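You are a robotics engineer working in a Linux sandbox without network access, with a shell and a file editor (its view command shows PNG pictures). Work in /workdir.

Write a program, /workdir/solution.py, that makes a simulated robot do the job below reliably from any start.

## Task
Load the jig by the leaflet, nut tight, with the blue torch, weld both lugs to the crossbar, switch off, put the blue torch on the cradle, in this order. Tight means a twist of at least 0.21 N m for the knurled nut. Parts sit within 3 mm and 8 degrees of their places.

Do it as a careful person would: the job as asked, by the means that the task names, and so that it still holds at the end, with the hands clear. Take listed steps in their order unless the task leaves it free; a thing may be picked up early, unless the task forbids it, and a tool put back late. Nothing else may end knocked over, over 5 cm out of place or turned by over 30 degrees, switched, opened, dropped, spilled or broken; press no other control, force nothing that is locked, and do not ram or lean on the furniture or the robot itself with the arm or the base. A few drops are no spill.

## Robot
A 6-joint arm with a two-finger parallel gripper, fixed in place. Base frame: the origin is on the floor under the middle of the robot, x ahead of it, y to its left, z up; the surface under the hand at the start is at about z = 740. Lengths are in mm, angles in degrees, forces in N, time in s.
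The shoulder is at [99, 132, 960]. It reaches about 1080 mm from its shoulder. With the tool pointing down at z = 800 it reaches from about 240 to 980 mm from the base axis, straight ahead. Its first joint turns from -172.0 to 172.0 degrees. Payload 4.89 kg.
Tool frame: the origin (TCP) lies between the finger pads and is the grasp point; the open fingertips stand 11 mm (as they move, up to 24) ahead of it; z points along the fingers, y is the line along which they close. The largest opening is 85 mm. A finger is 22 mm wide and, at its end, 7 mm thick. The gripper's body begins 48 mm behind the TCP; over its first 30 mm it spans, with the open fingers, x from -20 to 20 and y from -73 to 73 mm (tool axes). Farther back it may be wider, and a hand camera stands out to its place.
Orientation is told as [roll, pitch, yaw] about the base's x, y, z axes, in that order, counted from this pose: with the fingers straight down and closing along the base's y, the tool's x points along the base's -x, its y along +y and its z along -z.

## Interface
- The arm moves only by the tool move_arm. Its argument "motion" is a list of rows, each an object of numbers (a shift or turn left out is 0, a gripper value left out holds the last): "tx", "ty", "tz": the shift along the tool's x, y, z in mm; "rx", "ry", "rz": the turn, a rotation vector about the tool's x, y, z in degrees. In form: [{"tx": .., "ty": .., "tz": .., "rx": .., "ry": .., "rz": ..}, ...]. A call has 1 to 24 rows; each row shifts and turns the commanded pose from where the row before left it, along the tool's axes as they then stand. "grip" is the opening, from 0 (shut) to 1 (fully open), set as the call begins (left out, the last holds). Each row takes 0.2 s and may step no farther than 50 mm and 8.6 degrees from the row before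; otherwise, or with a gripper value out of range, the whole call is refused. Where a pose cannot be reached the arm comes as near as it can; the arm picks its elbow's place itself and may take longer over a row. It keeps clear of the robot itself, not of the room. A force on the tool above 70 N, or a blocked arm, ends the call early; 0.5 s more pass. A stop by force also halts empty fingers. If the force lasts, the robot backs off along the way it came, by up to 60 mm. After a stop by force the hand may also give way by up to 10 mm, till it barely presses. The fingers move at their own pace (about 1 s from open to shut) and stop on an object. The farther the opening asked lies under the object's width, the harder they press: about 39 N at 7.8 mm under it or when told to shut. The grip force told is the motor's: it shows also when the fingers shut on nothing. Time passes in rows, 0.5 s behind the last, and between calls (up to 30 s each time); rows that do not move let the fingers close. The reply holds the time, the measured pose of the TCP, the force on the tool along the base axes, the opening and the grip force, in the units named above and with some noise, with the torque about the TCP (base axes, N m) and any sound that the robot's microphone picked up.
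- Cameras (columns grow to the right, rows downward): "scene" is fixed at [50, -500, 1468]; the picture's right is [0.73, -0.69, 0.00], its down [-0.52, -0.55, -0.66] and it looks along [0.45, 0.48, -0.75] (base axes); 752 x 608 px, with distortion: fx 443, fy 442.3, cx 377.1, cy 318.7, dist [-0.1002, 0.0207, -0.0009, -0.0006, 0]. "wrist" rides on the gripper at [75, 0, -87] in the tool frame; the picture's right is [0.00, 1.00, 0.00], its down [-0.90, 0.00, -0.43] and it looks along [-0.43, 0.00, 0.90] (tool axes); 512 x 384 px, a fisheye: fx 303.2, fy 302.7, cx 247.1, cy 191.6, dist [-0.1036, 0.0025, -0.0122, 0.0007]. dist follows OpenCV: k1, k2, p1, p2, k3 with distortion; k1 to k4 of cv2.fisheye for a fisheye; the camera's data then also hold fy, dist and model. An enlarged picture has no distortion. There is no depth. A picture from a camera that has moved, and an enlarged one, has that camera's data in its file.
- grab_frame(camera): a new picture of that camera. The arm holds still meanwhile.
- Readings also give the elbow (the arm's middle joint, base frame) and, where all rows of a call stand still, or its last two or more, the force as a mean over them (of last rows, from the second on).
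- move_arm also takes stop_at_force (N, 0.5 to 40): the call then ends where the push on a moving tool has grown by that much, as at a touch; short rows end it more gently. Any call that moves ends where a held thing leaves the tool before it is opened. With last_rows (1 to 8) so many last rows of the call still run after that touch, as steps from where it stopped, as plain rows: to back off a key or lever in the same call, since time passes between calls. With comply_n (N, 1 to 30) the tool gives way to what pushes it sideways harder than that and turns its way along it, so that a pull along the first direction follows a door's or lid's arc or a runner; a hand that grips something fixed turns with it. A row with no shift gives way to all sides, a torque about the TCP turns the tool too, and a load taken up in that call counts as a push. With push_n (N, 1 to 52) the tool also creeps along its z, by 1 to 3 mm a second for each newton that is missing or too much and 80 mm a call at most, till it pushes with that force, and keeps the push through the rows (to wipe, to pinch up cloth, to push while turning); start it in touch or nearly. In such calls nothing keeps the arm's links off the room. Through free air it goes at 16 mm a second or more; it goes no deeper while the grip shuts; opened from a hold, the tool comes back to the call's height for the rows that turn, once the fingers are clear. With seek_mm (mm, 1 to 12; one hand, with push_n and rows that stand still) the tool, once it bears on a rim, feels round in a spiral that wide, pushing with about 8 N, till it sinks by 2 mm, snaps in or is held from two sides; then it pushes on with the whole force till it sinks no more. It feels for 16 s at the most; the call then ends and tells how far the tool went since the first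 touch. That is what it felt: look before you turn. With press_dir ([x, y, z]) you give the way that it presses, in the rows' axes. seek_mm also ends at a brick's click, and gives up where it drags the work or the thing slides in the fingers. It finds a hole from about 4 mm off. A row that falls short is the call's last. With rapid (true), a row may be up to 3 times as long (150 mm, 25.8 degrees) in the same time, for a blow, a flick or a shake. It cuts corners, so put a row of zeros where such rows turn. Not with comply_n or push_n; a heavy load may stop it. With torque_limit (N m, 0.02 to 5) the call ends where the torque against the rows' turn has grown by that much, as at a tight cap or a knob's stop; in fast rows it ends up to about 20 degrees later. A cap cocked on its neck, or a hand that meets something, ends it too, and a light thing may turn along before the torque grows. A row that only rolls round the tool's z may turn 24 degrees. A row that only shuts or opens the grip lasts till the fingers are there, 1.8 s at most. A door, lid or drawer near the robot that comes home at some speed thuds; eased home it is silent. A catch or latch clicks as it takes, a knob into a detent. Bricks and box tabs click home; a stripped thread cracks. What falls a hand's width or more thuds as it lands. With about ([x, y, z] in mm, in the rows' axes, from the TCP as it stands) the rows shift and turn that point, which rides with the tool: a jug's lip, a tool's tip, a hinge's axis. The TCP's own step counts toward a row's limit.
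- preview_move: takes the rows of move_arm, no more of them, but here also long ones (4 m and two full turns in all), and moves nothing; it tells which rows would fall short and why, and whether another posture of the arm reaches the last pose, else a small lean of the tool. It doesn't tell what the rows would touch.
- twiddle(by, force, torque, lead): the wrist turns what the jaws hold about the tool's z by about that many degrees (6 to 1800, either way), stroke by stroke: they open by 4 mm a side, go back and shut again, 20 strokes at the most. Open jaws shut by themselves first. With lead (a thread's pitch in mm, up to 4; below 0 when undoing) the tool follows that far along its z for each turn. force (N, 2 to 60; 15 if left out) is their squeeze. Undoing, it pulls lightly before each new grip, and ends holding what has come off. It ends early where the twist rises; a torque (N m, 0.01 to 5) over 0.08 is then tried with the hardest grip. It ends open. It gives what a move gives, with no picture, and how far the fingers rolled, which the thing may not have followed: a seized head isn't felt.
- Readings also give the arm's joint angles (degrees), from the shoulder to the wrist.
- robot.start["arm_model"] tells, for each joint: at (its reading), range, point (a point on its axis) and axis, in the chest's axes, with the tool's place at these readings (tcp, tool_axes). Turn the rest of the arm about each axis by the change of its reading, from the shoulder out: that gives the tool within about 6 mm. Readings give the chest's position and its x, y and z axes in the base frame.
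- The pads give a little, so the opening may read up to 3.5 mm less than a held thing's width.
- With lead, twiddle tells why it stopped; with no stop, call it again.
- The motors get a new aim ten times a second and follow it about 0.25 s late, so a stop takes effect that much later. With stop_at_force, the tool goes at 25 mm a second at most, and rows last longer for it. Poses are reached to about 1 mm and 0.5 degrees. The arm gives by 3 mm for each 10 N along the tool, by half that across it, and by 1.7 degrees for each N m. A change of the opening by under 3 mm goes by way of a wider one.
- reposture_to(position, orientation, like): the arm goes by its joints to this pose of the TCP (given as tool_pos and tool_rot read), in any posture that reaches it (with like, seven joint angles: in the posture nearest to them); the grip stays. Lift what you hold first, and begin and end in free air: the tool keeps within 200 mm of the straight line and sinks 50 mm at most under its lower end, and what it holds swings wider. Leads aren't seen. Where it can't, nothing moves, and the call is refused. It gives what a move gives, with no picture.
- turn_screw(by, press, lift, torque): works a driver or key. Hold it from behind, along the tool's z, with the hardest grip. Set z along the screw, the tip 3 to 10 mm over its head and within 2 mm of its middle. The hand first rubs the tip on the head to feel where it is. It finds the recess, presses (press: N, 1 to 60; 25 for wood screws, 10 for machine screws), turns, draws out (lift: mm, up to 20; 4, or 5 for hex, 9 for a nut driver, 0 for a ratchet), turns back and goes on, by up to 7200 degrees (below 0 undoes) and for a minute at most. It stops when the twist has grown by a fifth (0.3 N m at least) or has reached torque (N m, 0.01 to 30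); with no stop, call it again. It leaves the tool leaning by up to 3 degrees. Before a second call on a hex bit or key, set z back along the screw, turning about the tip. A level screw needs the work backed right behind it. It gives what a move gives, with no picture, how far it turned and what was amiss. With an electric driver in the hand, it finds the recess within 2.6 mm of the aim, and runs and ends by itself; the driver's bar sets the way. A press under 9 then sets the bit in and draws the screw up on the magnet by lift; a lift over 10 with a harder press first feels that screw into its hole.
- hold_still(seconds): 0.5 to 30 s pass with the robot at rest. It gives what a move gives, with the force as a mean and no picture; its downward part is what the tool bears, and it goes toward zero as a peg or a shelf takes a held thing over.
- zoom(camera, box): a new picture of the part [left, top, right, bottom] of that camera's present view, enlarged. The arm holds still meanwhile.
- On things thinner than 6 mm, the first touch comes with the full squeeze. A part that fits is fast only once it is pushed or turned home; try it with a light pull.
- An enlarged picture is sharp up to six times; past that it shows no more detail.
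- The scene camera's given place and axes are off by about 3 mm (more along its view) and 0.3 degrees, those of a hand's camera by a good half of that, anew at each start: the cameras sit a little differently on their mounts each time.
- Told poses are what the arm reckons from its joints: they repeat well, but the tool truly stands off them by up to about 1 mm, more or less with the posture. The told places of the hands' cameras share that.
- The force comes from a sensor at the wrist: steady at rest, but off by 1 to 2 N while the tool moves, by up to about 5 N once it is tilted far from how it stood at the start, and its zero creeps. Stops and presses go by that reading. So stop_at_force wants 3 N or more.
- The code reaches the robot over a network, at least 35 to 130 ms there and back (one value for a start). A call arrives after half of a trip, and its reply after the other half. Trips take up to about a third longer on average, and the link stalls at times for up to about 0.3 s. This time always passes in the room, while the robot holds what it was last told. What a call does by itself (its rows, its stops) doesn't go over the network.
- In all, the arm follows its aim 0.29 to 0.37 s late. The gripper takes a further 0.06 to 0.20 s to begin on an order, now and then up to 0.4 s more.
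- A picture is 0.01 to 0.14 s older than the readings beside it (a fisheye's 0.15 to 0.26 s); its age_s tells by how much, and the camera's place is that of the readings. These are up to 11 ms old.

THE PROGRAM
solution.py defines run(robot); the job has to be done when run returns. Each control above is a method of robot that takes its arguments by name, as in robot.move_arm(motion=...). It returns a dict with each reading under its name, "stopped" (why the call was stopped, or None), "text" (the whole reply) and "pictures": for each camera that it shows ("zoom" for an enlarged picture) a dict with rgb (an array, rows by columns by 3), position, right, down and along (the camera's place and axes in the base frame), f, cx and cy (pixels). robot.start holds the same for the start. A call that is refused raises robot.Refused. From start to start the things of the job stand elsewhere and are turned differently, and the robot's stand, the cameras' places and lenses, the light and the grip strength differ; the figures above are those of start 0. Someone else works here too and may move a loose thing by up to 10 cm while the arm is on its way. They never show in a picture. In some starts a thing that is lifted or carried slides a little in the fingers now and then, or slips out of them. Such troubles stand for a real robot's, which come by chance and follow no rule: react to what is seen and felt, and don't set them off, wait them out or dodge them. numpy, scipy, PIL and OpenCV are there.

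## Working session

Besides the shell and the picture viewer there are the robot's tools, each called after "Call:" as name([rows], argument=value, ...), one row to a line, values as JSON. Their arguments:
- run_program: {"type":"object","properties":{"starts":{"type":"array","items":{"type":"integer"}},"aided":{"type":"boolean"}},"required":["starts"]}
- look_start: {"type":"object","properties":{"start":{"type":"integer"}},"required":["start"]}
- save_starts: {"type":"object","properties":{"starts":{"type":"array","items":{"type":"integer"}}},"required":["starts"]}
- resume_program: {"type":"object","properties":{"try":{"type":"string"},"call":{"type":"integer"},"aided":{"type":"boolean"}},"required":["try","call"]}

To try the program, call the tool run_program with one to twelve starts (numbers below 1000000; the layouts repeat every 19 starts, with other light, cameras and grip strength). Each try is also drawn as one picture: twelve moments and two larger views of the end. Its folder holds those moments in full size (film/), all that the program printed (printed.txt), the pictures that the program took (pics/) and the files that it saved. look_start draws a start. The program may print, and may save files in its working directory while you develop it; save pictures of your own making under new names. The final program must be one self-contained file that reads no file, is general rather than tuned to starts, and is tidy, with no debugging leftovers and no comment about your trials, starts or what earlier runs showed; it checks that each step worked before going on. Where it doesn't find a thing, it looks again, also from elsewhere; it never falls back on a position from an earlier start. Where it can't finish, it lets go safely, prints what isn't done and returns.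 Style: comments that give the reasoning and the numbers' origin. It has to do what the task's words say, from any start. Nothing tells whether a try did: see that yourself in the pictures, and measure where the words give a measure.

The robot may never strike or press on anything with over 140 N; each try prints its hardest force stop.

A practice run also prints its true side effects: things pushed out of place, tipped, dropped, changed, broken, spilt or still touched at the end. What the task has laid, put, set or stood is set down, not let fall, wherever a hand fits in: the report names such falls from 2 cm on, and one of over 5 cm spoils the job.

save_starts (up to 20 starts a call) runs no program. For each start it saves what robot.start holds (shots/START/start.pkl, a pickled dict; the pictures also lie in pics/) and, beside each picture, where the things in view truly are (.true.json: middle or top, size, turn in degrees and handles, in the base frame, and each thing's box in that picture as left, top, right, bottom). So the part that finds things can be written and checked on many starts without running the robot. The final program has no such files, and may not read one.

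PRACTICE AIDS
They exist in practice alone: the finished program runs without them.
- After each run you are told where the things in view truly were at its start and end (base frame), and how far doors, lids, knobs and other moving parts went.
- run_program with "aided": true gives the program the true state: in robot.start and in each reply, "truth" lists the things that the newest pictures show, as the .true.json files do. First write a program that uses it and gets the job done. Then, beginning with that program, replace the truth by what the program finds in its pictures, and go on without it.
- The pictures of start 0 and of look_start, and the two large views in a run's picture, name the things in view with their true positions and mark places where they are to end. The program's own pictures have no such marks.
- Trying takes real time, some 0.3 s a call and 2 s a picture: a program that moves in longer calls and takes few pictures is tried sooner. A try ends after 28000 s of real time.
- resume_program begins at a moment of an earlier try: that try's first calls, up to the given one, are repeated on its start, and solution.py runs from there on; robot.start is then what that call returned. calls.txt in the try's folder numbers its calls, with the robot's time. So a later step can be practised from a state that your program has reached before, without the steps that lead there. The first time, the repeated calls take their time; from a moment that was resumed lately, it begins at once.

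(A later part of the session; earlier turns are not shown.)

```bash
cd /workdir && cat dev/src/3_vision.py dev/src/4_search.py
```

```text
# ---------------------------------------------------------------- seeing

# The hand camera on its mount, in the tool's frame (columns: right, down, along).
CAMERA = Pose((75, 0, -87.4), turn(Y * -25.55) @ turn(Z * 90))
CLEAR_EDGE = 0.04  # relative step of brightness per pixel that stands well above the grain


def pixels(lens, q):
    """Where points given in a camera's frame fall in its picture."""
    x = q[:, :2] / np.maximum(q[:, 2:], 1.0)
    r = np.linalg.norm(x, axis=1, keepdims=True) + 1e-9
    if lens.get("model") == "fisheye":
        a = np.arctan(r)
        x = x / r * a * np.polyval(np.r_[lens["dist"][::-1], 1], a * a)
    elif "dist" in lens:
        x = x * np.polyval(np.r_[lens["dist"][1::-1], 1], np.minimum(r * r, 3))
    return x * (lens["f"], lens.get("fy", lens["f"])) + (lens["cx"], lens["cy"])


def sample(image, uv):
    uv = uv.astype(np.float32)
    return cv2.remap(image, uv[..., 0], uv[..., 1], cv2.INTER_LINEAR)


def structure(rgb, blur):
    """Structure tensor of the colours, relative to the brightness round about: alike in bright and dim light."""
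    image = cv2.GaussianBlur(rgb.astype(np.float32), (0, 0), blur)
    level = cv2.GaussianBlur(image, (0, 0), 4) + 20
    gx, gy = (cv2.Sobel(image, cv2.CV_32F, i, 1 - i, scale=0.125) / level for i in (1, 0))
    return np.dstack([(gx * gx).mean(2), (gx * gy).mean(2), (gy * gy).mean(2)])


def edge_strength(tensor, nx, ny):
    """How much more the picture changes along the normal (nx, ny) than across it."""
    xx, xy, yy = tensor[..., 0], tensor[..., 1], tensor[..., 2]
    along = np.maximum(xx * nx * nx + 2 * xy * nx * ny + yy * ny * ny, 0)
    return np.maximum(np.sqrt(along) - 1.5 * np.sqrt(np.maximum(xx + yy - along, 0)), 0)


class Picture:
    def __init__(self, data, tool_position=None, opening=85.0, mount=CAMERA):
        """With tool_position it is the hand camera's; then its place follows from the tool's and the mount."""
        self.rgb, self.lens, self.opening = data["rgb"], data, opening
        axes = Rotation.from_matrix(np.c_[data["right"], data["down"], data["along"]]).as_matrix()
        self.camera = Pose(data["position"], axes)
        self.tensor = structure(self.rgb, 1.0)
        self.dim = np.percentile(self.rgb.max(2), 30) / 255  # about the brightness of the dark table
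        self.tool = None
        if tool_position is not None:
            self.tool = Pose(tool_position, axes @ CAMERA.R.T)
            self.camera = self.tool @ mount

    def project(self, points):
        return pixels(self.lens, self.camera.inverse(np.atleast_2d(points)))

    def pixel(self, point):
        """The size of a pixel there, in mm."""
        return norm(point - self.camera.p) / self.lens["f"]

    def shows(self, points, margin=4):
        uv = self.project(points)
        return ((uv > margin) & (uv < vec(*self.rgb.shape[1::-1]) - margin)).all(1)

    def plan(self, corner, size, step):
        """The xy plane of the pose `corner` as seen from above, and which of it is in view."""
        # The mapping is smooth, so every eighth point is enough.
        x, y = np.meshgrid(*(step * (np.arange(0, n, 8) + 3.5) for n in size))
        uv = self.project(corner(np.c_[x.ravel(), y.ravel(), np.zeros(x.size)])).reshape(*x.shape, 2)
        uv = cv2.resize(uv.astype(np.float32), None, fx=8, fy=8)[:size[1], :size[0]]
        return sample(self.rgb, uv), ((uv > 4) & (uv < np.float32(self.rgb.shape[1::-1]) - 4)).all(2)


class Sighting:
    """The edges of a shape that one picture should show, about where the shape is thought to be."""

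    def __init__(self, picture, shape, pose, others):
        self.picture = picture
        eye = picture.camera.p
        points, tangents = shape.edges(pose.inverse(eye))
        keep = picture.shows(pose(points))
        if keep.any():
            keep[keep] = ~Solids([(shape, pose)]).hide(pose(points[keep]), eye)
        self.own = max(1, keep.sum())
        if keep.any():
            hand = [(make(picture.opening), picture.tool) for make in (finger_shape, palm_shape)]
            keep[keep] = ~Solids(list(others) + hand).hide(pose(points[keep]), eye)
        self.points, self.tangents = points[keep], tangents[keep]

    def profiles(self, pose, reach):
        """Edge strength within `reach` mm across each edge; also the offsets in mm, and the planes' normals."""
        picture, points, tangents = self.picture, pose(self.points), self.tangents @ pose.R.T
        rays = points - picture.camera.p
        normals = unit(np.cross(tangents, rays))
        uv = picture.project(points)
        along = unit(picture.project(points + 0.1 * tangents) - uv)
        across = np.c_[-along[:, 1], along[:, 0]]
        per_mm = ((picture.project(points + 0.1 * normals) - uv) * across).sum(1) * 10
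        width = max(reach * np.median(np.abs(per_mm)), 1.0)
        steps = np.linspace(-width, width, 2 * math.ceil(2 * width) + 1)
        tensor = sample(picture.tensor, uv[:, None] + across[:, None] * steps[:, None])
        return edge_strength(tensor, across[:, :1], across[:, 1:]), steps / per_mm[:, None], normals

    def match(self, pose, reach, nearest=False):
        """For each edge point: how far along its normal the likeliest edge lies, and how much that counts."""
        strength, offsets, normals = self.profiles(pose, 1.3 * reach)
        before, at, after = strength[:, :-2], strength[:, 1:-1], strength[:, 2:]
        t = np.linspace(-1, 1, strength.shape[1])[1:-1]
        worth = np.sqrt(np.minimum(at, CLEAR_EDGE) if nearest else at) * (1 - 0.7 * t * t)
        worth *= (at >= before) & (at > after)
        i, k = np.arange(len(worth)), worth.argmax(1)
        a, b, c = before[i, k], at[i, k], after[i, k]
        between = np.clip(0.5 * (a - c) / np.minimum(a - 2 * b + c, -1e-6), -0.5, 0.5)
        offset = offsets[i, k + 1] + between * (offsets[:, 1] - offsets[:, 0])
        return offset, np.minimum(b / CLEAR_EDGE, 1) ** 2 * (worth[i, k] > 0), normals

    def score(self, pose):
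        """The share of the edges that the picture bears out, 0 to 1."""
        tolerance = max(0.5, 0.8 * self.picture.pixel(pose.p))
        offset, weight, _ = self.match(pose, 2 * tolerance, nearest=True)
        return float((np.sqrt(weight) * np.clip(2 - np.abs(offset) / tolerance, 0, 1)).mean())


def sightings(shape, pose, pictures, others):
    seen = [Sighting(picture, shape, pose, others) for picture in pictures]
    return [s for s in seen if len(s.points) >= max(12, 0.3 * s.own)]


def equations(seen, pose, reach):
    """Weighted linear equations for a small shift and turn (radians, about its origin) of a shape."""
    for s in seen:
        offset, weight, normals = s.match(pose, reach)
        points = pose(s.points)
        pixel = s.picture.pixel(pose.p)
        # The errors within a picture go together, so a whole picture counts like one fine measurement.
        weight = np.sqrt(weight / (1 + (offset / max(reach / 2, pixel)) ** 2) / len(offset)) / (0.03 + 0.15 * pixel)
        yield s, points, normals * weight[:, None], offset * weight


def fit(shape, pose, pictures, others=(), slack=(5, 5, 1, 1, 1, 10), axes=np.eye(3), reaches=(3, 1.5, 0.8)):
    """Fit a shape to pictures. `slack`: how far its place and turn may be off along and about `axes`.

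    Returns the pose and the share of its edges that the pictures bear out.
    """
    prior = np.kron(np.eye(2), axes.T) / np.r_[slack[:3], np.radians(slack[3:])][:, None]
    start = pose
    for reach in reaches:
        seen = sightings(shape, pose, pictures, others)
        if not seen:
            return pose, 0.0
        for _ in range(3):
            A = [prior]
            b = [prior @ np.r_[start.p - pose.p, np.radians(turn_of(start.R @ pose.R.T))]]
            for _, points, normals, offset in equations(seen, pose, reach):
                A.append(np.c_[normals, np.cross(points - pose.p, normals)])
                b.append(offset)
            step = np.linalg.lstsq(np.vstack(A), np.concatenate(b), rcond=None)[0]
            pose = Pose(pose.p + step[:3], turn(np.degrees(step[3:])) @ pose.R)
    return pose, float(np.average([s.score(pose) for s in seen], weights=[len(s.points) for s in seen]))


def calibrate(shape, pose, pictures, mount):
    """Fit a level shape and the hand camera's mount together, from pictures taken all round it."""
    # The mount is told to within about 2 mm and 0.2 degrees.
    prior = np.diag(np.r_[0, 0, 0, 1e4, 1e4, 0, [1 / 3] * 3, [1 / math.radians(0.4)] * 3])
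    for reach in (6, 4, 2, 1.2, 0.8):
        seen = sightings(shape, pose, pictures, ())
        for _ in range(3):
            A = [prior]
            b = [prior @ np.r_[[0] * 6, CAMERA.p - mount.p, np.radians(turn_of(CAMERA.R @ mount.R.T))]]
            for s, points, normals, offset in equations(seen, pose, reach):
                R, eye = s.picture.tool.R, s.picture.camera.p
                A.append(np.c_[normals, np.cross(points - pose.p, normals),
                               -normals @ R, -np.cross(points - eye, normals) @ R])
                b.append(offset)
            step = np.linalg.lstsq(np.vstack(A), np.concatenate(b), rcond=None)[0]
            pose = Pose(pose.p + step[:3], turn(np.degrees(step[3:6])) @ pose.R)
            mount = Pose(mount.p + step[6:9], turn(np.degrees(step[9:])) @ mount.R)
            for picture in pictures:
                picture.camera = picture.tool @ mount
    return pose, mount, min((s.score(pose) for s in seen), default=0.0)


# ---------------------------------------------------------------- searching

# Hue from, hue to, least and most saturation of the things' colours, with room for the cameras' casts.
COLOURS = {"blue": (195, 240, 0.35, 1), "red": (340, 372, 0.35, 1), "copper": (12, 40, 0.28, 1),
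           "brass": (37, 80, 0.25, 1), "grey": (0, 360, 0, 0.33), "shiny": (0, 360, 0, 0.33)}
BINS = 8  # directions of edges told apart in a search
CELL = 2.0


def colour_masks(rgb, dim):
    hue, saturation, value = cv2.split(cv2.cvtColor(rgb.astype(np.float32) / 255, cv2.COLOR_RGB2HSV))
    masks = {name: ((hue - a) % 360 <= b - a) & (saturation >= least) & (saturation <= most)
             for name, (a, b, least, most) in COLOURS.items()}
    masks["brass"] |= (hue > 45) & (hue < 100) & (saturation > 0.1) & (value > 0.92)  # in a glare
    masks["shiny"] &= value > 1.35 * dim
    return masks


def colour_share(shape, pose, pictures, others):
    """The share of a shape's visible surface that has its colour."""
    points, hits = pose([point for _, point in shape.spots]), []
    for picture in pictures:
        hidden = Solids([(shape, pose), *others]).hide(points, picture.camera.p)
        masks = colour_masks(sample(picture.rgb, picture.project(points)[None]), picture.dim)
        hits += [masks[shape.spots[i][0]][0, i] for i in np.flatnonzero(picture.shows(points) & ~hidden)]
    return float(np.mean(hits)) if hits else 0.0


class Overview:
    """Pictures laid together as seen from above, to try a shape's outline at every place at once.

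    At each height the pictures agree only about the edges that truly lie at that height.
    """

    def __init__(self, pictures, centre, half, R=np.eye(3)):
        """It covers `half` round the centre, along the axes R."""
        self.pictures = pictures
        self.size = 2 * np.ceil(np.ones(2) * half / CELL).astype(int)
        self.frame = Pose(np.r_[centre[:2], 0], R) @ Pose(np.r_[-self.size * CELL / 2, 0])
        self.flat = [self._flatten(picture) for picture in pictures]
        self.layers = {}
        # One picture shows things as from its own place; many together show them as from far above.
        self.eye = self.flat[0][0] if len(pictures) == 1 else 1e6 * Z

    def _flatten(self, picture):
        """One picture on the table's plane: a map for each edge direction and colour, and its weight."""
        camera = self.frame.inverse @ picture.camera
        eye, n = camera.p, 2 * min(400, int(self.size.max() * CELL / 2) + 60)
        lens, (height, width) = picture.lens, picture.rgb.shape[:2]
        middle = camera.R @ vec(width / 2 - lens["cx"], height / 2 - lens["cy"], lens["f"])
        low = eye[:2] + middle[:2] * (TABLE - eye[2]) / middle[2] - n / 2
        rgb, inside = picture.plan(self.frame @ Pose(np.r_[low, TABLE]), (n, n), 1.0)
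        x, y = np.meshgrid(*(np.arange(n, dtype=np.float32) + np.float32(low[i] - eye[i]) for i in (0, 1)))
        steep = 1 / (1 + (x * x + y * y) / np.float32(eye[2] - TABLE) ** 2)
        weight = cv2.erode(inside.astype(np.uint8), np.ones((5, 5))) * steep ** (3 if len(self.pictures) > 1 else 0)

        def shrunk(values):
            return cv2.resize(255 * values * weight, (n // 2, n // 2), interpolation=cv2.INTER_AREA).astype(np.uint8)

        tensor, maps = structure(rgb, 1.0), []
        for a in np.arange(BINS) * math.pi / BINS:
            strength = edge_strength(tensor, np.float32(-math.sin(a)), np.float32(math.cos(a)))
            maps.append(shrunk(cv2.dilate(strength / (strength + CLEAR_EDGE), np.ones((2, 2)))))
        maps += [shrunk(mask.astype(np.float32)) for mask in colour_masks(rgb, picture.dim).values()]
        return eye, low + 0.5, maps + [shrunk(1)]

    def layer(self, z, channel):
        z = 4 * round(z / 4)
        if (z, channel) not in self.layers:
            total = np.zeros(self.size[::-1], np.float32)
            for eye, low, maps in self.flat:
                scale = (eye[2] - TABLE) / max(eye[2] - z, 1)
                warp = np.c_[scale * np.eye(2), (eye[:2] * (1 - scale) - low) / CELL]
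                total += cv2.warpAffine(maps[channel], warp, tuple(map(int, self.size)),
                                        flags=cv2.INTER_LINEAR | cv2.WARP_INVERSE_MAP)
            self.layers[z, channel] = (total + 3 if channel == -1 else
                                       (255 * total / self.layer(z, -1)).astype(np.uint8))
        return self.layers[z, channel]

    def _sum(self, points, channels):
        w, h = self.size
        total = np.zeros((h, w), np.uint16)
        for (x, y, z), channel in zip(points, channels):
            i, j = round(x / CELL), round(y / CELL)
            if abs(i) < w and abs(j) < h:
                part = self.layer(z, channel)[max(j, 0):h + min(j, 0), max(i, 0):w + min(i, 0)]
                total[max(-j, 0):h - max(j, 0), max(-i, 0):w - max(i, 0)] += part
        return total / np.float32(255 * max(1, len(points)))

    def scores(self, shape, pose):
        """How well a shape shows at every cell, in the turn and at the height of a pose in the overview's frame."""
        sight = unit(self.eye - pose.p - np.r_[self.size * CELL / 2, 0])
        points, tangents, spots, colours = outline(shape, tuple(np.round(sight @ pose.R, 1)))
        t = tangents @ pose.R.T
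        t -= t[:, 2:] * sight / sight[2]
        bins = np.round(np.arctan2(t[:, 1], t[:, 0]) * BINS / math.pi).astype(int) % BINS
        return self._sum(pose(points), bins) * (0.2 + self._sum(pose(spots), colours))


@functools.lru_cache(4096)
def outline(shape, sight):
    """What shows of a shape from afar: up to 120 edge points, their directions, its spots, their colours' maps."""
    eye, solids = 1e4 * vec(*sight), Solids([(shape, Pose())])
    points, tangents = shape.edges(eye)
    keep = np.flatnonzero(~solids.hide(points, eye) & (np.abs(tangents @ unit(eye)) < 0.9))
    keep = keep[::len(keep) // 120 + 1]
    spots = np.array([point for _, point in shape.spots])
    shown = np.flatnonzero(~solids.hide(spots, eye))
    return points[keep], tangents[keep], spots[shown], [BINS + list(COLOURS).index(shape.spots[i][0]) for i in shown]


def peaks(values, least, apart):
    """The highest values of a map, each with its column and row; it uses the map up."""
    while True:
        _, value, _, cell = cv2.minMaxLoc(values)
        if value < least:
            return
        yield value, np.array(cell)
        cv2.circle(values, cell, apart, 0, -1)


def guesses(overviews, shape, rest, z, yaws):
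    """Scores and poses of a shape at height z, turned from upright by `rest`, the likeliest first."""
    frame = overviews[0].frame
    tried = [Pose(Z * z, frame.R.T @ turn(Z * yaw) @ rest) for yaw in yaws]
    best, which = np.zeros(overviews[0].size[::-1], np.float32), np.zeros(overviews[0].size[::-1], int)
    for k, pose in enumerate(tried):
        score = sum(overview.scores(shape, pose) for overview in overviews) / len(overviews)
        which[score > best] = k
        best = np.maximum(best, score)
    for score, (i, j) in itertools.islice(peaks(best, 0.08, 5), 80):
        yield score, frame @ tried[which[j, i]].shifted(CELL * vec(i, j, 0))


def all_round(shape, sweep=360):
    """Yaws so close together that no point of the outline is over 3 mm from its place."""
    return np.linspace(0, sweep, max(12, round(math.radians(sweep) * shape.radius / 6)), endpoint=False)


def best_views(pictures, shape, pose, count=4):
    """The pictures that show most of a shape, the nearest first."""
    points = pose(shape.points[::4])
    worth = [picture.shows(points).mean() / picture.pixel(pose.p) for picture in pictures]
    return [pictures[i] for i in np.argsort(worth)[::-1][:count] if worth[i] > 0]


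def known_already(shape, pose, others):
    return any(other is shape and norm((place.p - pose.p)[:2]) < 10 for other, place in others)


def confirm(shape, guess, pictures, others):
    """Fit a guess; the score joins its edges and its colour."""
    views = best_views(pictures, shape, guess)
    lean = 1 if angle(guess.axis, Z) < 5 else 10
    pose, score = fit(shape, guess, views, others, (5, 5, 1, lean, lean, 10), reaches=(4, 2, 1))
    if not score or known_already(shape, pose, others):
        return 0.0, pose
    return score * min(1.0, 0.2 + colour_share(shape, pose, views, others)), pose


def could_rest(part, pose, room, tolerance=6.5):
    """Whether a part could be there: it neither cuts into anything nor hangs in the air."""
    points = pose(part.body)
    gaps = np.minimum(room.distance(points), points[:, 2] - TABLE)
    if part is PIN and pose.axis[2] > 0.99 and gaps.min() < -tolerance:
        gaps = gaps[part.body[:, 2] > -23.5]  # its foot may be in a hole, and then its collar bears it
    return abs(gaps.min()) < tolerance


def candidates(part, overviews, others, count, rests, floors):
    """Scored poses of a part, `count` for each way that it may rest, at the likeliest of some heights."""
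    room, pictures = Solids(others), [picture for overview in overviews for picture in overview.pictures]
    for rest in rests:
        upright, low = rest[2, 2] > 0.99, (part.body @ rest[2]).min()
        yaws = [0] if part.round and abs(rest[2, 2]) > 0.99 else all_round(part, 180 if part in (BAR, STRAP) else 360)
        ranked = heapq.merge(*(guesses(overviews, part, rest, TABLE + floor - low, yaws) for floor in floors),
                             key=lambda guess: -guess[0])
        for guess in itertools.islice((pose for _, pose in ranked if could_rest(part, pose, room)), count):
            score, pose = confirm(part, guess, pictures, others)
            if could_rest(part, pose, room):
                yield score * (1 if upright else 0.9), part, pose


def find_fixtures(overview, jig):
    """The boards, the leaflet and the torch on its cradle, as (shape, pose); None if the torch isn't seen."""
    found = [(JIG, jig)]
    facing = heading(jig.R[:, 0]) - 90 + np.arange(-45, 45, 1.5)  # the leaflet faces the jig
    for shape, z, yaws in ((PIN_BOARD, TABLE + 12, None), (LUG_BOARD, TABLE + 12, None),
                           (LEAFLET, TABLE, facing), (TORCH, TABLE + 95, None)):
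        ranked = guesses([overview], shape, np.eye(3), z, all_round(shape) if yaws is None else yaws)
        tries = [confirm(shape, guess, overview.pictures, found) for _, guess in itertools.islice(ranked, 4)]
        score, pose = max(tries, key=lambda t: t[0], default=(0, None))
        if score > 0.15:
            found.append((shape, pose))
        elif shape is TORCH:
            return None
    return found + [(LEAD, pose), (CRADLE, pose)]


def novelties(before, now, known):
    """Points where edges have turned up between two overviews, the most marked first.

    Those at the `known` parts come last: where a part has come or gone, new edges are to be expected.
    """
    z, fresh = TABLE + 16, np.zeros(now.size[::-1], np.float32)
    for k in range(BINS):
        fresh += np.maximum(now.layer(z, k) - cv2.dilate(before.layer(z, k), np.ones((3, 3))).astype(int) - 25, 0)
    worth = np.ones_like(fresh)
    for part, pose in known:
        for x, y, height in now.frame.inverse(pose(part.body)) / CELL:
            # What stands above the plane is seen up to 22 degrees off the upright.
            cv2.circle(worth, (round(x), round(y)), round(3 + 0.4 * abs(height - z / CELL)), 0.1, -1)
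    for _, cell in peaks(cv2.GaussianBlur(fresh * worth, (0, 0), 6), 3, 20):
        yield now.frame(np.r_[CELL * cell, z])


def squared(part, pose):
    """The same pose, made exactly upright if it nearly is, and with a round part's x axis level."""
    R = min((pose.R @ like for like in part.likes), key=lambda R: -round(R[2, 2], 3))
    tilt = angle(R[:, 2], Z)
    if part.round:
        return Pose(pose.p, turn(Z * (heading(R[:, 2]) + 90)) @ turn(X * tilt) if tilt > 3 else np.eye(3))
    return Pose(pose.p, R if tilt > 3 else swing(R[:, 2], Z) @ R)


def pinpoint(part, guess, pictures, others):
    """A part's pose and score from close pictures, whichever way it rests near the guess."""
    room = Solids(others)

    def polish(pose, lean):
        pose, rise = fit(part, pose, pictures, others, (3, 3, 3, lean, lean, 8))[0], 2
        height = pose(part.body)[:, 2].min() - TABLE
        if height < 4:  # the table's height is better known than two pictures can tell it
            pose, rise = pose.shifted(-height * Z), 0.1
        pose, score = fit(part, pose, pictures, others, (2, 2, rise, lean / 3, lean / 3, 3), reaches=(1.5, 0.8))
        score *= min(1.0, 0.3 + colour_share(part, pose, pictures, others)) * (not known_already(part, pose, others))
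        return squared(part, pose), score if could_rest(part, pose, room, 3) else 0.8 * score

    def settle(pose):
        """A small tilt is hard to tell, and parts mostly rest on a face or lie on their side."""
        pose = squared(part, pose)
        ups = [Z, -Z, part.rests[1][2]] if part.round else [X, -X, Y, -Y, Z]
        up = max(np.array(ups) @ pose.R.T, key=lambda up: up[2])
        leaning = polish(pose, 8)
        level = polish(Pose(pose.p, swing(up, Z) @ pose.R), 0.1) if up[2] > 0.95 else leaning
        return level if level[1] > leaning[1] - 0.05 else leaning

    best = settle(confirm(part, guess, pictures, others)[1])
    if best[1] > 0.75 and part is not NUT:  # a nut looks much the same upside down
        return best
    # A part that has fallen may lie on top of anything, lean on it, or stand on its edge.
    turns = ([X * tilt for tilt in range(0, 181, 15)] if part.round else
             [0 * X, X * 90, Y * -90] + ring(13, 0, 6) + ring(26, 0, 8))
    overviews = [Overview([picture], guess.p, part.radius + 30) for picture in pictures]
    options = sorted(candidates(part, overviews, others, 3, map(turn, turns), range(0, 65, 8)), key=lambda c: -c[0])
    return max([best] + [settle(pose) for _, _, pose in options[:6]], key=lambda option: option[1])


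def spot_jig(picture):
    """A rough pose of the jig: two yellow rings 170 apart, and the yellow label that tells its ends apart."""
    low, step = vec(-400, -1100), 1.5
    rgb = picture.plan(Pose(np.r_[low, TABLE + 16]), (1067, 1467), step)[0].astype(np.float32)
    yellow = (np.minimum(rgb[..., 0], rgb[..., 1]) - rgb[..., 2]) / (rgb.max(2) + 15) > 0.27
    _, _, stats, centres = cv2.connectedComponentsWithStats(
        cv2.morphologyEx(yellow.astype(np.uint8), cv2.MORPH_CLOSE, np.ones((5, 5))))
    area = stats[:, cv2.CC_STAT_AREA] * step ** 2
    blobs = centres[(area > 120) & (area < 900)] * step + low
    found = []
    for a, b in itertools.permutations(blobs, 2):
        if abs(norm(b - a) - 170) < 8:
            pose = Pose(np.r_[(a + b) / 2, TABLE + 16], turn(Z * heading(b - a)))
            label = np.linalg.norm(blobs - pose((-112, 40, 0))[:2], axis=1).min()
            found.append((label + abs(norm(b - a) - 170), pose))
    error, pose = min(found, key=lambda f: f[0], default=(math.inf, None))
    return pose if error < 12 else None


def in_fingers(shape, expected, picture, others):
    """The pose and score of a held thing. The pads centre it; it can only pivot between them and slide downward."""
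    tool = picture.tool
    closing = tool.R[:, 1]
    down = unit(-Z + closing[2] * closing)
    axes = np.c_[np.cross(closing, down), closing, down]

    def refine(guess, sink, pivot):
        return fit(shape, guess, [picture], others, (1.2, 0.4, sink, 0.4, pivot, 0.4), axes, (2, 1, 0.6))

    def slid(drop, pivot):
        R = turn(closing * pivot)
        return Pose(tool.p + R @ (expected.p - tool.p) + drop * down, R @ expected.R)

    pose, score = refine(expected, 1.2, 0.6)
    if score < 0.8:
        tries = [refine(slid(drop, pivot), 6, 4) for drop in range(0, 29, 4) for pivot in (0, 5, -5, 12, -12)]
        # Among so many tries one may fit a little better by chance, so a pivot has to earn its keep.
        return max([(pose, score)] + [(other, worth - 0.04 - 0.008 * norm(turn_of(other.R @ expected.R.T)))
                                      for other, worth in tries], key=lambda t: t[1])
    return pose, score


def bead_cover(before, after, seam):
    """For each eighth of a seam, the share of a strip along its corner that has taken on another look."""
    points = seam(grid(np.arange(-21.75, 22, 0.5), np.arange(-3.5, 3.6, 0.5), [0]))
    old, new = (np.log(sample(p.rgb, p.project(points).reshape(88, -1, 2)).mean(2) + 15) for p in (before, after))
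    near = np.ones((3, 3))  # the two pictures may be half a millimetre apart
    changed = (new > cv2.dilate(old, near) + 0.25) | (new < cv2.erode(old, near) - 0.25)
    return changed.reshape(8, -1).mean(1)
```

```bash
cd /workdir && cat dev/src/5_arm.py dev/src/6_plan.py
```

```text
# ---------------------------------------------------------------- the arm

# From the arm's model: the first joint's place, the wrist's offset from it, and the lengths of the links.
BASE, SIDESTEP, UPPER_ARM, FOREARM, WRIST, HAND = vec(60, 0, 960), 134, 425, 392, 100, 242
TOUCH = 6  # a push that the wrist's sensor tells safely from its own noise


class Upset(Exception):
    """Something didn't go as planned; the step has to begin again with a fresh look."""


class Lost(Upset):
    """A thing isn't where it was thought to be."""


def posture(tool):
    """First joint, last joint and points along wrist and forearm, elbow up; None if out of easy reach."""
    wrist = tool.p - HAND * tool.axis - BASE
    if norm(wrist[:2]) < 230:
        return None
    first = heading(wrist) - math.degrees(math.asin(SIDESTEP / norm(wrist[:2])))
    out, side = turn(Z * first).T[:2]
    link = unit(np.cross(tool.axis, side))
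    knee = wrist - WRIST * link - SIDESTEP * side
    bend = (knee @ knee - UPPER_ARM ** 2 - FOREARM ** 2) / (2 * UPPER_ARM * FOREARM)
    last = math.degrees(math.atan2(tool.R[:, 0] @ np.cross(link, tool.axis), -tool.R[:, 0] @ link))
    if not -0.93 < bend < 0.993 or abs(first) > 165 or abs(last) > 170 or abs(tool.axis @ side) > 0.9:
        return None
    shoulder = math.atan2(knee @ out, knee[2]) - math.atan2(FOREARM * math.sqrt(1 - bend ** 2),
                                                            UPPER_ARM + FOREARM * bend)
    elbow = UPPER_ARM * (math.sin(shoulder) * out + math.cos(shoulder) * Z)
    chain = [wrist, wrist - WRIST * link, knee, knee + 0.3 * (elbow - knee)]
    return first, last, BASE + np.array(chain + [(a + b) / 2 for a, b in zip(chain, chain[1:])])


def between(a, b, step):
    """The poses of the rows from a to b. The tool turns the way round that the last joint allows."""
    def lean_and_yaw(tool):
        lean = swing(-Z, tool.axis)
        yaw, joints = heading(-lean.T @ tool.R[:, 0]), posture(tool)
        middle = joints[0] - joints[1] if joints else heading(tool.p)
        return np.r_[turn_of(lean), middle + wrap(yaw - middle)]

    first, last = lean_and_yaw(a), lean_and_yaw(b)
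    if norm(turn_of(b.R @ a.R.T)) < 5 and norm(b.p - a.p) < 150:
        last[3] = first[3] + wrap(last[3] - first[3])
    rows = max(1, math.ceil(norm(b.p - a.p) / step), math.ceil((norm((last - first)[:3]) + abs(last - first)[3]) / 8))
    poses = []
    for t in np.arange(1, rows + 1) / rows:
        angles = first + t * (last - first)
        poses.append(Pose(a.p + t * (b.p - a.p), turn(angles[:3]) @ tool_down(angles[3])))
    return poses


def one_row(a, b):
    return norm(b.p - a.p) < 49.5 and norm(turn_of(b.R @ a.R.T)) < 8.5


class Arm:
    def __init__(self, robot):
        self.robot, self.reading = robot, robot.start
        self.lens = robot.start["pictures"]["wrist"]
        self.mount = CAMERA

    @property
    def pose(self):
        rotation = Rotation.from_euler("xyz", self.reading["tool_rot"], degrees=True)
        return Pose(self.reading["tool_pos"], rotation.as_matrix() @ tool_down(0))

    @property
    def opening(self):
        return self.reading["opening"]

    def follow(self, poses, rest=0, **options):
        """Go through the poses, a row each, then stand still for `rest` rows. Tells why it stopped, if it did."""
        poses = list(poses) + list(poses[-1:]) * rest
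        while poses:
            # A call begins where the arm truly is, which may be a little short of the last row.
            if not one_row(self.pose, poses[0]):
                poses[:1] = between(self.pose, poses[0], 40)
            rows = []
            for a, b in zip([self.pose] + poses, poses[:24]):
                step = a.inverse @ b
                rows.append(dict(zip(("tx", "ty", "tz", "rx", "ry", "rz"), np.r_[step.p, turn_of(step.R)].tolist())))
            self.reading = self.robot.move_arm(motion=rows, **options)
            if self.reading["stopped"]:
                return self.reading["stopped"]
            del poses[:24]
        return None

    def move(self, target, step=40, **options):
        return self.follow(between(self.pose, target, step), **options)

    def feel(self, target, force=TOUCH, step=5):
        """Go slowly, and stop at a touch."""
        return self.move(target, step, stop_at_force=force)

    def grip(self, opening):
        self.reading = self.robot.move_arm(motion=[{"tx": 0}], grip=opening / 85)

    def picture(self, point, half):
        """An enlarged picture that reaches about `half` mm round a point."""
        q = (self.pose @ self.mount).inverse(point)
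        size = vec(*self.lens["rgb"].shape[1::-1])
        reach = np.clip(self.lens["f"] * math.atan(half / norm(q)), 30, size.min() / 2 - 1)
        centre = np.clip(pixels(self.lens, q[None])[0], reach, size - reach)
        box = [int(round(edge)) for edge in (*(centre - reach), *(centre + reach))]
        data = self.robot.zoom(camera="wrist", box=box)["pictures"]["zoom"]
        return Picture(data, self.pose.p, self.opening, self.mount)


# ---------------------------------------------------------------- planning

CRUISE = TABLE + 105  # nothing that moves across the table hangs lower: a pin on the jig stands 91 high
SIGHT = turn(Y * -11) @ Z  # a line of sight in the tool's frame, midway between the fingers and the picture's top


def lowest(tool, points):
    balls = tool(HAND_BALLS[:, :3])[:, 2] - HAND_BALLS[:, 3]
    return min(tool(points)[:, 2].min(), balls.min())


def clearance(tool, points, room):
    """How far the arm and these points of the tool's frame keep from everything; -inf if out of reach."""
    joints = posture(tool)
    if joints is None:
        return -math.inf
    centres = np.vstack([tool(HAND_BALLS[:, :3]), joints[2]])
    radii = np.r_[HAND_BALLS[:, 3], [65] * len(joints[2])]
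    gaps = np.minimum(room.distance(centres, 90), centres[:, 2] - TABLE) - radii
    gap = min(lowest(tool, points) - TABLE, gaps.min())
    return gap if gap < 0 else min(gap, room.distance(tool(points)).min())


def way_out(tool, points, room):
    """The least gap on the way from a pose up to cruising height, and its end.

    Straight up is best; beside tall things and at the end of the arm's reach a slanting way is taken.
    """
    rise, best = CRUISE - lowest(tool, points), (-math.inf, tool)
    if rise < 2:
        return 20, tool
    for slant in [Z] + ring(0.5, 1) + ring(1.2, 1):
        top = tool.shifted(rise * slant)
        gap = posture(top) and min(clearance(pose, points, room) for pose in between(tool, top, 12)[::-1])
        if gap and gap > best[0] + 2:
            best = (gap, top)
        if best[0] > 4:
            break
    return best


def route(start, target, points, room):
    """Rows from start across to the target: as low as is clear, and drawn in where the reach ends."""
    def above(tool, z, pull):
        return Pose(np.r_[tool.p[:2] - pull * unit(tool.p[:2]), max(z, tool.p[2])], tool.R)

    turning = between(start, Pose(start.p, target.R), 40)
    safe = CRUISE + max(tool.p[2] - lowest(tool, points) for tool in [start] + turning)
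    best = (-math.inf, None)
    for rise, pull in itertools.product((0, 40, 90, 160, 260), (0, 60, 160)):
        z = max(safe, min(start.p[2], target.p[2])) + rise
        stops = [start, above(start, z, pull), above(target, z, pull), target]
        legs = [between(a, b, 40) if norm(a.p - b.p) + norm(turn_of(a.R @ b.R.T)) > 1 else []
                for a, b in zip(stops, stops[1:])]
        # The ends were checked when they were chosen; the way across has to keep well clear.
        gap = min([clearance(tool, points, room) + 8 for tool in legs[0] + legs[2] + legs[1][-1:]]
                  + [clearance(tool, points, room) for tool in legs[1][:-1]] + [20])
        if gap > best[0]:
            best = (gap, (legs[0] + legs[1] + legs[2])[:-1] + [target])
        if gap >= 10:
            break
    if best[0] < 3:
        raise Upset("no clear way for the arm")
    return best[1]


def cheapest(options, extra):
    """The option with the least sum of its own cost and a dearer one, worked out only as far as needed."""
    best = (math.inf, None)
    for cost, option in sorted(options, key=lambda o: o[0]):
        if cost >= best[0]:
            break
        total = cost + extra(option)
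        if total < best[0]:
            best = (total, option)
    return best


def wrist_cost(tool, last=0.0):
    """For turning the last joint from `last`, for coming near its ends, and for folding the arm up tightly."""
    joints = posture(tool)
    if joints is None or abs(joints[1]) > 155:
        return math.inf
    folded = max(0, 310 - norm((joints[2][0] - BASE)[:2]))
    return abs(joints[1] - last) / 600 + (max(0, abs(joints[1]) - 110) / 60) ** 2 + (folded / 25) ** 2


def lean_cost(tool):
    lean = angle(tool.axis, -Z)
    return math.inf if lean > 62 else (lean / 40) ** 2 + (tool.R[2, 1] / 0.3) ** 2


def crowding(tool, openings, room, rise):
    """The cost of the hand standing there, going straight up by `rise` and on from there: infinite if it touches."""
    wide = hand_points(max(openings))
    if any(clearance(tool, hand_points(opening), room) < 1.5 for opening in openings):
        return math.inf
    gap = min(clearance(tool.shifted(Z * up), wide, room) for up in np.linspace(7, rise, 4))
    if gap >= 2:
        gap = min(gap, way_out(tool.shifted(Z * rise), wide, room)[0])
    return math.inf if gap < 2 else (max(0, 8 - gap) / 4) ** 2


def headroom(part, grip, pose):
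    """How far the hand has to rise from this grip to be clear of the part."""
    return pose(part.body)[:, 2].max() + 8 - (pose @ grip)(hand_points(part.width + 8))[:, 2].min()


def viewpoint(point, yaw, pitch, distance, side=0):
    """The tool's pose from which the camera sees a point from that far, and `side` degrees from straight ahead."""
    R = tool_down(yaw, pitch)
    return Pose(point - distance * R @ turn(X * side) @ SIGHT - R @ CAMERA.p, R)


def stereo_views(points, distance, room, last):
    """Two poses from which the camera sees these points from 32 degrees apart, with little in between."""
    def blocking(pair):
        if min(clearance(tool, hand_points(85), room) for tool in pair) < 12:
            return math.inf
        return 3 * sum(room.hide(points, (tool @ CAMERA).p).mean() for tool in pair)

    centre, options = (points.min(0) + points.max(0)) / 2, []
    for yaw, pitch in itertools.product(range(0, 360, 30), (-5, 10, -20, -35)):
        pair = [viewpoint(centre, yaw, pitch, distance, side) for side in (16, -16)]
        options.append((sum(wrist_cost(tool, last) for tool in pair) + abs(pitch + 5) / 100, pair))
    pair = cheapest(options, blocking)[1]
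    if pair is None:
        raise Upset("no place to look from")
    return pair


@functools.lru_cache(None)
def grips(part):
    """Ways to grip a part, as (cost, the tool in the part's frame); the pads close along the part's y."""
    found, tip, own = [], fingertip(part.width), Solids([(part, Pose())])
    yaws, pitches = ([0], np.arange(-120, 121, 7.5)) if part.round else ((0, 180), (0, 10, -10, 20, -20))
    for yaw, pitch, (rank, bite) in itertools.product(yaws, pitches, enumerate(part.bites)):
        for deeper in (0, -2, 2, 5) if abs(pitch) > 20 else [0]:
            R = tool_down(yaw, pitch)
            tool = Pose(bite - (tip - deeper) * R[:, 2], R)
            x, _, z = tool.inverse(part.flank).T
            share = min(1.0, ((abs(x) < 11) & (z < tip) & (z > tip - 37)).sum() / part.full)
            if share > 0.35 and own.distance(tool(hand_points(part.width + 4))).min() > 1.9:
                found.append((3 * (1 - share) ** 2 + 0.04 * rank, tool))
    return found


def spins(part):
    return [Pose(R=turn(Z * a)) for a in range(0, 360, 15)] if part.round else [Pose()]


def pick_options(part, pose, last):
    """Grips on a part where it is, as (cost, (the part's pose, the grip, the opening to come with))."""
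    corners = grid((-11, 11), [0], [fingertip(part.width)])
    for start, (cost, grip) in itertools.product([pose @ spin for spin in spins(part)], grips(part)):
        tool = start @ grip
        cost += lean_cost(tool)
        if cost < math.inf and tool(corners)[:, 2].min() > TABLE + 1.4:
            cost += wrist_cost(tool, last)
            for play, tight in ((16, 0), (8, 0.8)):
                yield cost + tight, (start, grip, part.width + play)


def plan_place(part, grip, goals, room):
    """The cost and the pose of the best way to have a part in this grip at one of the goals."""
    options = [(lean_cost(goal @ grip) + wrist_cost(goal @ grip), goal) for goal in goals
               if goal.R[2] @ grip.axis < -0.45]
    openings = (part.width, part.width + 8)
    return cheapest(options, lambda goal: crowding(goal @ grip, openings, room, headroom(part, grip, goal)))


def resting(part, spot, R):
    """The pose of a part, turned by R, that rests on a spot."""
    return Pose(spot - Z * (part.body @ R[2]).min(), R)


def alike(part, pose):
    return [pose @ spin @ Pose(R=like) for spin in spins(part) for like in part.likes]


Plan = collections.namedtuple("Plan", "cost start grip opening goal")


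def plan_carry(part, pose, goals, room, last):
    """A grip that is clear both where the part is and at one of the goals, or None. `last`: the last joint now."""
    placing = functools.lru_cache(None)(lambda grip: plan_place(part, grip, goals, room))

    def rest_of_cost(option):
        start, grip, opening = option
        cost = crowding(start @ grip, (part.width, opening), room, headroom(part, grip, start))
        return cost if cost == math.inf else cost + placing(grip)[0]

    cost, option = cheapest(pick_options(part, pose, last), rest_of_cost)
    return option and Plan(cost, *option, placing(option[1])[1])


def plan_drag(part, pose, room, favoured):
    """Where the shut fingers can bear on a part's top, and a 30 mm shift that brings it to more room; or None.

    A shift along its bore topples a flat part that stands on edge, and doesn't set a round one rolling.
    """
    body, own, tools = pose(part.body), Solids([(part, pose)]), []
    for aim, yaw in itertools.product(pose(part.bites), range(0, 360, 30)):
        above = Pose(np.r_[aim[:2], body[:, 2].max() + fingertip(0)], tool_down(yaw))
        lower = (above.shifted(-down * Z) for down in range(0, 40, 2))
        tools += itertools.islice((tool for tool in lower if own.distance(tool(hand_points(0))).min() < 2), 1)
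    options = []
    for shift in ring(30, 0, 12):
        # Lifted by 3 it shows what would block the part; lifted by 10, what would block the fingers beside it.
        free = sum(min(lift, room.distance(body + share * shift + lift * Z).min())
                   for lift in (3, 10) for share in (0.3, 0.6, 1))
        cost = angle(shift, favoured) / 130 - free / 9 - 2 * abs(unit(shift) @ pose.axis)
        options += [(cost + wrist_cost(tool) + norm((tool.p - pose.p)[:2]) / 30, (tool, shift)) for tool in tools]
    return cheapest(options, lambda o: sum(crowding(tool, [0], room, 20) for tool in (o[0], o[0].shifted(o[1]))))[1]
```

```bash
cd /workdir && sed -n 1,330p dev/src/7_job.py
```

```text
# ---------------------------------------------------------------- the job

FIRM = 15  # a push at which a move that should be free is broken off, if it may rub a little
SEATED = 2.5  # how near to its place a part has to come; the job allows 3


class Workshop:
    """What the robot knows of the room, and how it moves and looks in it."""

    def __init__(self, robot):
        self.robot, self.arm = robot, Arm(robot)
        self.jig = None
        self.fixed = []  # (shape, pose) of the jig, the furniture and the parts loaded so far
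        self.loose = []  # (part, pose) of those still lying about
        self.vacated = []  # where parts have been picked up
        self.mirages = []  # where a survey saw a part that a close look didn't bear out
        self.bumps = []  # (shape, pose) of where the fingertips met something unseen in this step
        self.held = None  # (shape, the tool in its frame)
        self.drags = 0
        self.overviews = {}  # the first survey from each set of places
        self.stale = True  # whether the loose parts have to be looked for before the next step

    def others(self, *without):
        return [thing for thing in self.fixed + self.loose + self.bumps if thing not in without]

    def last_joint(self):
        return self.arm.reading["joint angles"][-1]

    def hand(self, *openings):
        """Points of the hand at these openings, or as it is, and of what it holds, in the tool's frame."""
        points = [hand_points(width) for width in {min(85, round(w)) for w in openings or [self.arm.opening]}]
        if self.held:
            shape, grip = self.held
            points.append(grip.inverse(shape.body))
        return np.vstack(points)

    def check(self, stop=None):
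        """After a move: is the load still in the fingers, and did the move get to its end?"""
        if self.held and self.arm.opening < 5:
            name, self.held = self.held[0].name, None
            raise Lost(f"the {name} slipped out of the fingers")
        if stop:
            raise Upset(stop)

    def rise(self):
        """Up to cruising height."""
        top = way_out(self.arm.pose, self.hand(), Solids(self.others()))[1]
        if norm(top.p - self.arm.pose.p) > 2:
            self.check(self.arm.feel(top, FIRM, 10))

    def travel(self, target, opening=None, down=True, rest=0):
        """Up, across and, slowly and ready to stop at a touch, down to the target."""
        self.rise()
        openings, grip = [self.arm.opening], {}
        if opening is not None:
            openings, grip = openings + [opening], {"grip": opening / 85}
        room = Solids(self.others())
        top = way_out(target, self.hand(openings[-1]), room)[1]
        self.check(self.arm.follow(route(self.arm.pose, top, self.hand(*openings), room), rest, **grip))
        if down and top is not target:
            self.check(self.arm.follow(between(top, target, 10), rest, stop_at_force=TOUCH))

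    def look(self, point, yaw, pitch, distance, half):
        """A picture of a point; where the view is out of reach, the camera looks out to it from nearer the robot."""
        room = Solids(self.others())
        for less in range(0, 45, 5):
            tool = viewpoint(point, yaw, pitch - less, distance)
            if clearance(tool, hand_points(85), room) > 12 and wrist_cost(tool) < math.inf:
                self.travel(tool, 85, rest=2)
                return self.arm.picture(point, half)
        return None

    def close_up(self, shape, pose, others):
        """Two near pictures of a thing, from different sides."""
        points = pose(shape.points)
        half = max(50, shape.radius + 15)
        views = stereo_views(points[::len(points) // 40 + 1], max(240, 2.2 * half), Solids(others), self.last_joint())
        pictures = []
        for tool in sorted(views, key=lambda tool: norm(tool.p - self.arm.pose.p)):
            self.travel(tool, 85, rest=2)
            pictures.append(self.arm.picture((points.min(0) + points.max(0)) / 2, half))
        return pictures

    def glimpses(self):
        """The pictures of the start, then more from a sweep round the robot."""
        for camera in ("wrist", "scene"):
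            yield Picture(self.robot.start["pictures"][camera])
        begin = heading(self.arm.pose.p)
        for step in (0, 35, -35, 70, -70, 105, -105):
            azimuth = begin - math.copysign(1, begin) * step
            tool = Pose(turn(Z * azimuth) @ vec(560, 0, TABLE + 340), tool_down(azimuth))
            if posture(tool):
                self.travel(tool, rest=2)
                yield Picture(self.robot.grab_frame(camera="wrist")["pictures"]["wrist"])

    def find_jig(self):
        """Find the jig, and learn from it how the hand camera truly sits."""
        for rough in filter(None, map(spot_jig, self.glimpses())):
            for skew in (0, 15):
                self.fixed, facing = [(JIG, rough)], heading(rough.R[:, 0]) + skew
                views = ((-90, 10), (0, 10), (90, 10), (0, -20))
                pictures = [self.look(rough.p, facing + yaw, pitch, 300, 140) for yaw, pitch in views]
                pictures = [picture for picture in pictures if picture]
                jig, mount, score = calibrate(JIG, rough, pictures, CAMERA)
                if score > 0.8 and len(pictures) >= 3:
                    self.jig, self.arm.mount, self.fixed = jig, mount, [(JIG, jig)]
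                    return True
        raise GiveUp("the jig wasn't found")

    def seems(self, part, pose):
        """Whether a part only seems to be there: the jig's label and the cradle's foot have the look of brass."""
        yellow = Solids([(Shape().block((-112, 40, 0), (10, 28, 40)), self.jig),
                         (Shape().block((0, 0, -90), (75, 36, 40)), dict(self.fixed)[CRADLE])])
        return ((part in (NUT, SPACER) and yellow.distance(pose.p)[0] < 0)
                or any(part is seen and norm(pose.p - place.p) < 10 for seen, place in self.mirages))

    def missing(self):
        return [part for part in PARTS if sum(shape is part for shape, _ in self.fixed + self.loose) < part.count]

    def adopt(self, sighted, least):
        """Note the best of some (score, part, pose) as loose parts, so far as they are missing and don't overlap."""
        for score, part, pose in sorted(sighted, key=lambda s: -s[0]):
            if (score > least and part in self.missing() and not self.seems(part, pose)
                    and not known_already(part, pose, self.loose)
                    and Solids(self.loose).distance(pose(part.body)).min() > -3
                    and all(norm(pose.p - place.p) > 8 for _, place in self.loose)):
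                self.loose.append((part, squared(part, pose)))

    def survey(self, du, dv):
        """Look over the whole table; (du, dv) shifts the places looked from."""
        # The pictures are 340 wide on the table and overlap by a third.
        lanes = [self.jig((u + du, v * side + dv, -16))
                 for u, side in ((-35, 1), (195, -1)) for v in range(-460, 461, 230)]
        if norm(lanes[-1] - self.arm.pose.p) < norm(lanes[0] - self.arm.pose.p):
            lanes.reverse()
        pictures = [self.look(point, heading(self.jig.R[:, 0]), 10, 430, 170) for point in lanes]
        return Overview([picture for picture in pictures if picture], self.jig((90, 0, 0)), (310, 700), self.jig.R)

    def track_down(self, part, before, now):
        """Look closely at what has turned up between two surveys from the same places, till a lost part is found."""
        known = [thing for thing in self.fixed + self.loose + self.vacated if thing[0] in PARTS]
        for spot in itertools.islice(novelties(before, now, known), 5):
            if part in self.missing():
                with contextlib.suppress(Upset):
                    pictures = self.close_up(part, Pose(spot), self.others())
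                    pose, score = pinpoint(part, Pose(spot), pictures, self.others())
                    self.adopt([(score, part, pose)], 0.52)

    def find_parts(self, overview, needed, before):
        """Look for the parts where they were, then at what has changed, then everywhere."""
        again = []
        for part, pose in self.loose + self.vacated:
            score, pose = confirm(part, pose, overview.pictures, self.fixed)
            again.append((score, part, pose))
        self.loose = []
        self.adopt(again, 0.45)
        if before:
            self.track_down(needed, before, overview)
        for count in (8, 24):
            # The floors are the table and the boards or the jig.
            self.adopt(again + [found for part in self.missing() for found in candidates(
                part, [overview], self.others(), count if part.round else count // 2, part.rests, (0, 15))], 0.38)

    def take_stock(self, needed):
        """Survey till all is found; after two surveys it is enough to have found the part needed next."""
        for attempt, shift in enumerate(((0, 0), (40, 115), (-50, -70), (70, 40), (-20, 160))):
            overview, before = self.survey(*shift), self.overviews.get(shift)
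            self.overviews.setdefault(shift, overview)
            if CRADLE not in dict(self.fixed):
                self.fixed = find_fixtures(overview, self.jig) or self.fixed
            if CRADLE in dict(self.fixed):
                self.find_parts(overview, needed, before)
            overview.layers.clear()
            if not self.missing() or (attempt and needed in dict(self.loose)):
                self.stale = False
                return
            if attempt == 2:
                self.mirages = []
        raise GiveUp(f"no {needed.name} was found")

    def free_places(self, part, R, room):
        """Poses of a part, turned by R, on the table with room for the fingers; the nearest to the jig first."""
        spots = sorted(grid(range(-60, 181, 40), range(-480, 481, 30), [-16]), key=norm)
        poses = [resting(part, self.jig(spot), R) for spot in spots]
        return [pose for pose in poses if room.distance(pose(part.body), 40).min() > (20 if part is BAR else 35)]

    def release(self, opening, up):
        self.held = None
        self.arm.grip(opening)
        self.check(self.arm.feel(self.arm.pose.shifted(up * Z), FIRM))

    def regard_held(self):
        """See how the thing truly sits in the fingers now."""
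        shape, grip = self.held
        expected = self.arm.pose @ grip.inverse
        picture = self.arm.picture(expected(shape.points).mean(0), shape.radius + 20)
        pose, score = in_fingers(shape, expected, picture, self.others())
        if score < 0.35:
            raise Upset(f"the {shape.name} doesn't sit in the fingers as it should")
        self.held = shape, pose.inverse @ picture.tool


class Loader(Workshop):
    """Takes parts from where they lie to where they belong."""

    def examine(self, thing):
        """Take a close look at a loose part. Returns its new entry and the pictures."""
        part, guess = thing
        pictures = self.close_up(part, guess, self.others(thing))
        pose, score = pinpoint(part, guess, pictures, self.others(thing))
        self.loose.remove(thing)
        if score < 0.45:
            self.mirages.append(thing)
            raise Lost(f"the {part.name} isn't where it was seen")
        self.loose.append((part, pose))
        return self.loose[-1], pictures

    def plan(self, thing, goals, *without):
        return plan_carry(*thing, goals, Solids(self.others(thing, *without)), self.last_joint())

    def plan_aside(self, thing, goal=None):
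        """A plan to set a part down on a free spot of the table; with a goal, so that it can go there next."""
        part, pose = thing
        room = Solids(self.others(thing))
        # A round part that is upside down takes two quarter turns, with a rest on its side in between.
        rest = part.rests[1 if part.round and pose.axis[2] < 0.2 else 0]
        yaws = [0] if part.round and rest[2, 2] > 0.9 else range(0, 360, 45)
        for places in itertools.zip_longest(*(self.free_places(part, turn(Z * yaw) @ rest, room)[:32:8] for yaw in yaws)):
            plans = []
            for there in filter(None, places):
                plan = self.plan(thing, alike(part, there))
                onward = plan and goal and plan_carry(part, there, alike(part, goal), room, 0)
                if onward or (plan and not goal):
                    plans.append((plan.cost + (onward.cost if onward else 0), plan))
            if plans:
                return min(plans, key=lambda option: option[0])[1]
        return None

    def pick(self, thing, pictures, plan):
        part, others = thing[0], self.others(thing)
        up = headroom(part, plan.grip, plan.start)
        self.travel((plan.start @ plan.grip).shifted(up * Z), plan.opening, rest=2)
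        # A last look from just above: the part may have been moved while the arm was on its way.
        pictures = pictures + [self.arm.picture(plan.start.p, part.radius + 20)]
        slack = (2, 2, 0.5, 0.5, 0.5, 0.1 if part.round else 2)
        pose = fit(part, plan.start, pictures, others, slack, reaches=(1.5, 0.8))[0]
        self.loose.remove(thing)
        if any(seen.score(pose) < 0.4 for seen in sightings(part, pose, pictures[-1:], others)):
            raise Lost(f"the {part.name} has been moved")
        tool = pose @ plan.grip
        self.loose.append((part, squared(part, pose)))
        self.check(self.arm.move(tool.shifted(up * Z)))
        if self.arm.feel(tool, step=4) and norm(self.arm.pose.p - tool.p) > 2.5:
            # It isn't known which finger met it, so the next grip keeps off the places of both.
            for side in (1, -1):
                spot = vec(0, side * (plan.opening / 2 + 3.5), fingertip(plan.opening) + 2)
                self.bumps.append((Shape().block(spot, (11, 3.5, 2)), self.arm.pose))
            self.arm.feel(self.arm.pose.shifted(up * Z), FIRM)
            raise Upset(f"the fingers met something on the way to the {part.name}")
        self.arm.grip(0)
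        self.vacated.append(self.loose.pop())
        self.bumps = []
        if not -4 < self.arm.opening - part.width < 2:
            self.release(plan.opening, up)
            raise Lost(f"the fingers didn't close on the {part.name}")
        self.held = part, plan.grip @ Pose(tool.inverse(self.arm.pose.p) * (1, 0, 1))
        self.check(self.arm.feel(tool.shifted(up * Z), FIRM, 4))

    def put(self, goal, depth):
        """Lower the held part over its guide till it sits, and let go. Where it misses, try round about."""
        part = self.held[0]
        # A lug passes the crossbar's top edge 2.5 mm off, and comes in sideways just over its peg.
        aside = self.jig.R @ vec(0, -2.5, 0) if part is LUG and depth else vec(0, 0, 0)
        # The first shifted try is away from the crossbar.
        misses = np.array(ring(0.9, 0, 4) + ring(1.7, 0, 6)) @ (self.jig.R @ turn(Z * -90)).T
        for attempt, miss in enumerate([vec(0, 0, 0)] * 2 + list(misses)):
            if not miss.any():
                self.travel((goal @ self.held[1]).shifted(Z * (depth + 5) + aside), down=False, rest=2)
                self.regard_held()
            tool = (goal @ self.held[1]).shifted(miss)
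            if clearance(tool, hand_points(part.width), Solids(self.others())) < 0:
                raise Upset(f"the {part.name} has shifted too far in the fingers")
            over = tool.shifted(Z * (depth + 3))
            if not (self.arm.feel(over.shifted(aside), step=8) or self.arm.move(over)):
                stop = self.arm.feel(tool.shifted(-3 * Z), 8, max(2, (depth + 7) / 23))
                if not stop and norm(self.arm.pose.p - tool.p) > 5:
                    self.check(f"the arm falls short of the {part.name}'s place")
            self.check()
            if SEATED < self.arm.pose.p[2] - tool.p[2] < depth - 6:
                self.ease_home(tool)
            here = self.arm.pose.p
            # A part that stops again, well onto its guide, may only hang lower in the fingers than it seemed to.
            if here[2] - tool.p[2] < (min(7, depth - 7) if attempt and depth else SEATED):
                return self.release(part.width + 8, headroom(part, self.held[1], goal))
            self.check(self.arm.feel(Pose(np.r_[here[:2], max(over.p[2], here[2] + 3)], tool.R), FIRM))
        raise Upset(f"the {part.name} won't go to its place")

    def ease_home(self, tool):
        """Work a part that binds on its guide farther down, giving way sideways."""
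        for _ in range(3):
            here = self.arm.pose
            self.arm.move(here.shifted(Z * (tool.p[2] - 2 - here.p[2])), 1.5, stop_at_force=16, comply_n=2.5)
            self.check()
            if self.arm.pose.p[2] - tool.p[2] < SEATED or here.p[2] - self.arm.pose.p[2] < 1:
                return

    def set_down(self):
        """Set the held part on a free spot of the table just as it hangs, to take it anew from there."""
        (part, grip), room = self.held, Solids(self.others())
        poses = self.free_places(part, (self.arm.pose @ grip.inverse).R, room)[:30]
        if not poses:
            raise Upset(f"the table has no room for the {part.name}")
        pose = max(poses, key=lambda pose: min(6, clearance((pose @ grip).shifted(Z * 10), self.hand(), room)))
        self.travel((pose @ grip).shifted(Z * 25))
        self.arm.feel((pose @ grip).shifted(-6 * Z), step=2)
        self.check()
        self.loose.append((part, squared(part, pose)))
        self.release(part.width + 8, headroom(part, grip, pose))

    def drag(self, thing):
        """Draw a part that offers no grip to a better place by its top, favouring another way each time."""
        part, pose = thing
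        self.drags += 1
        plan = plan_drag(part, pose, Solids(self.others(thing)), turn(Z * 100 * self.drags) @ X)
        if not plan:
            raise Lost(f"the fingers can't get at the {part.name}")
        tool, shift = plan
        self.travel(tool.shifted(Z * 15), 0)
```

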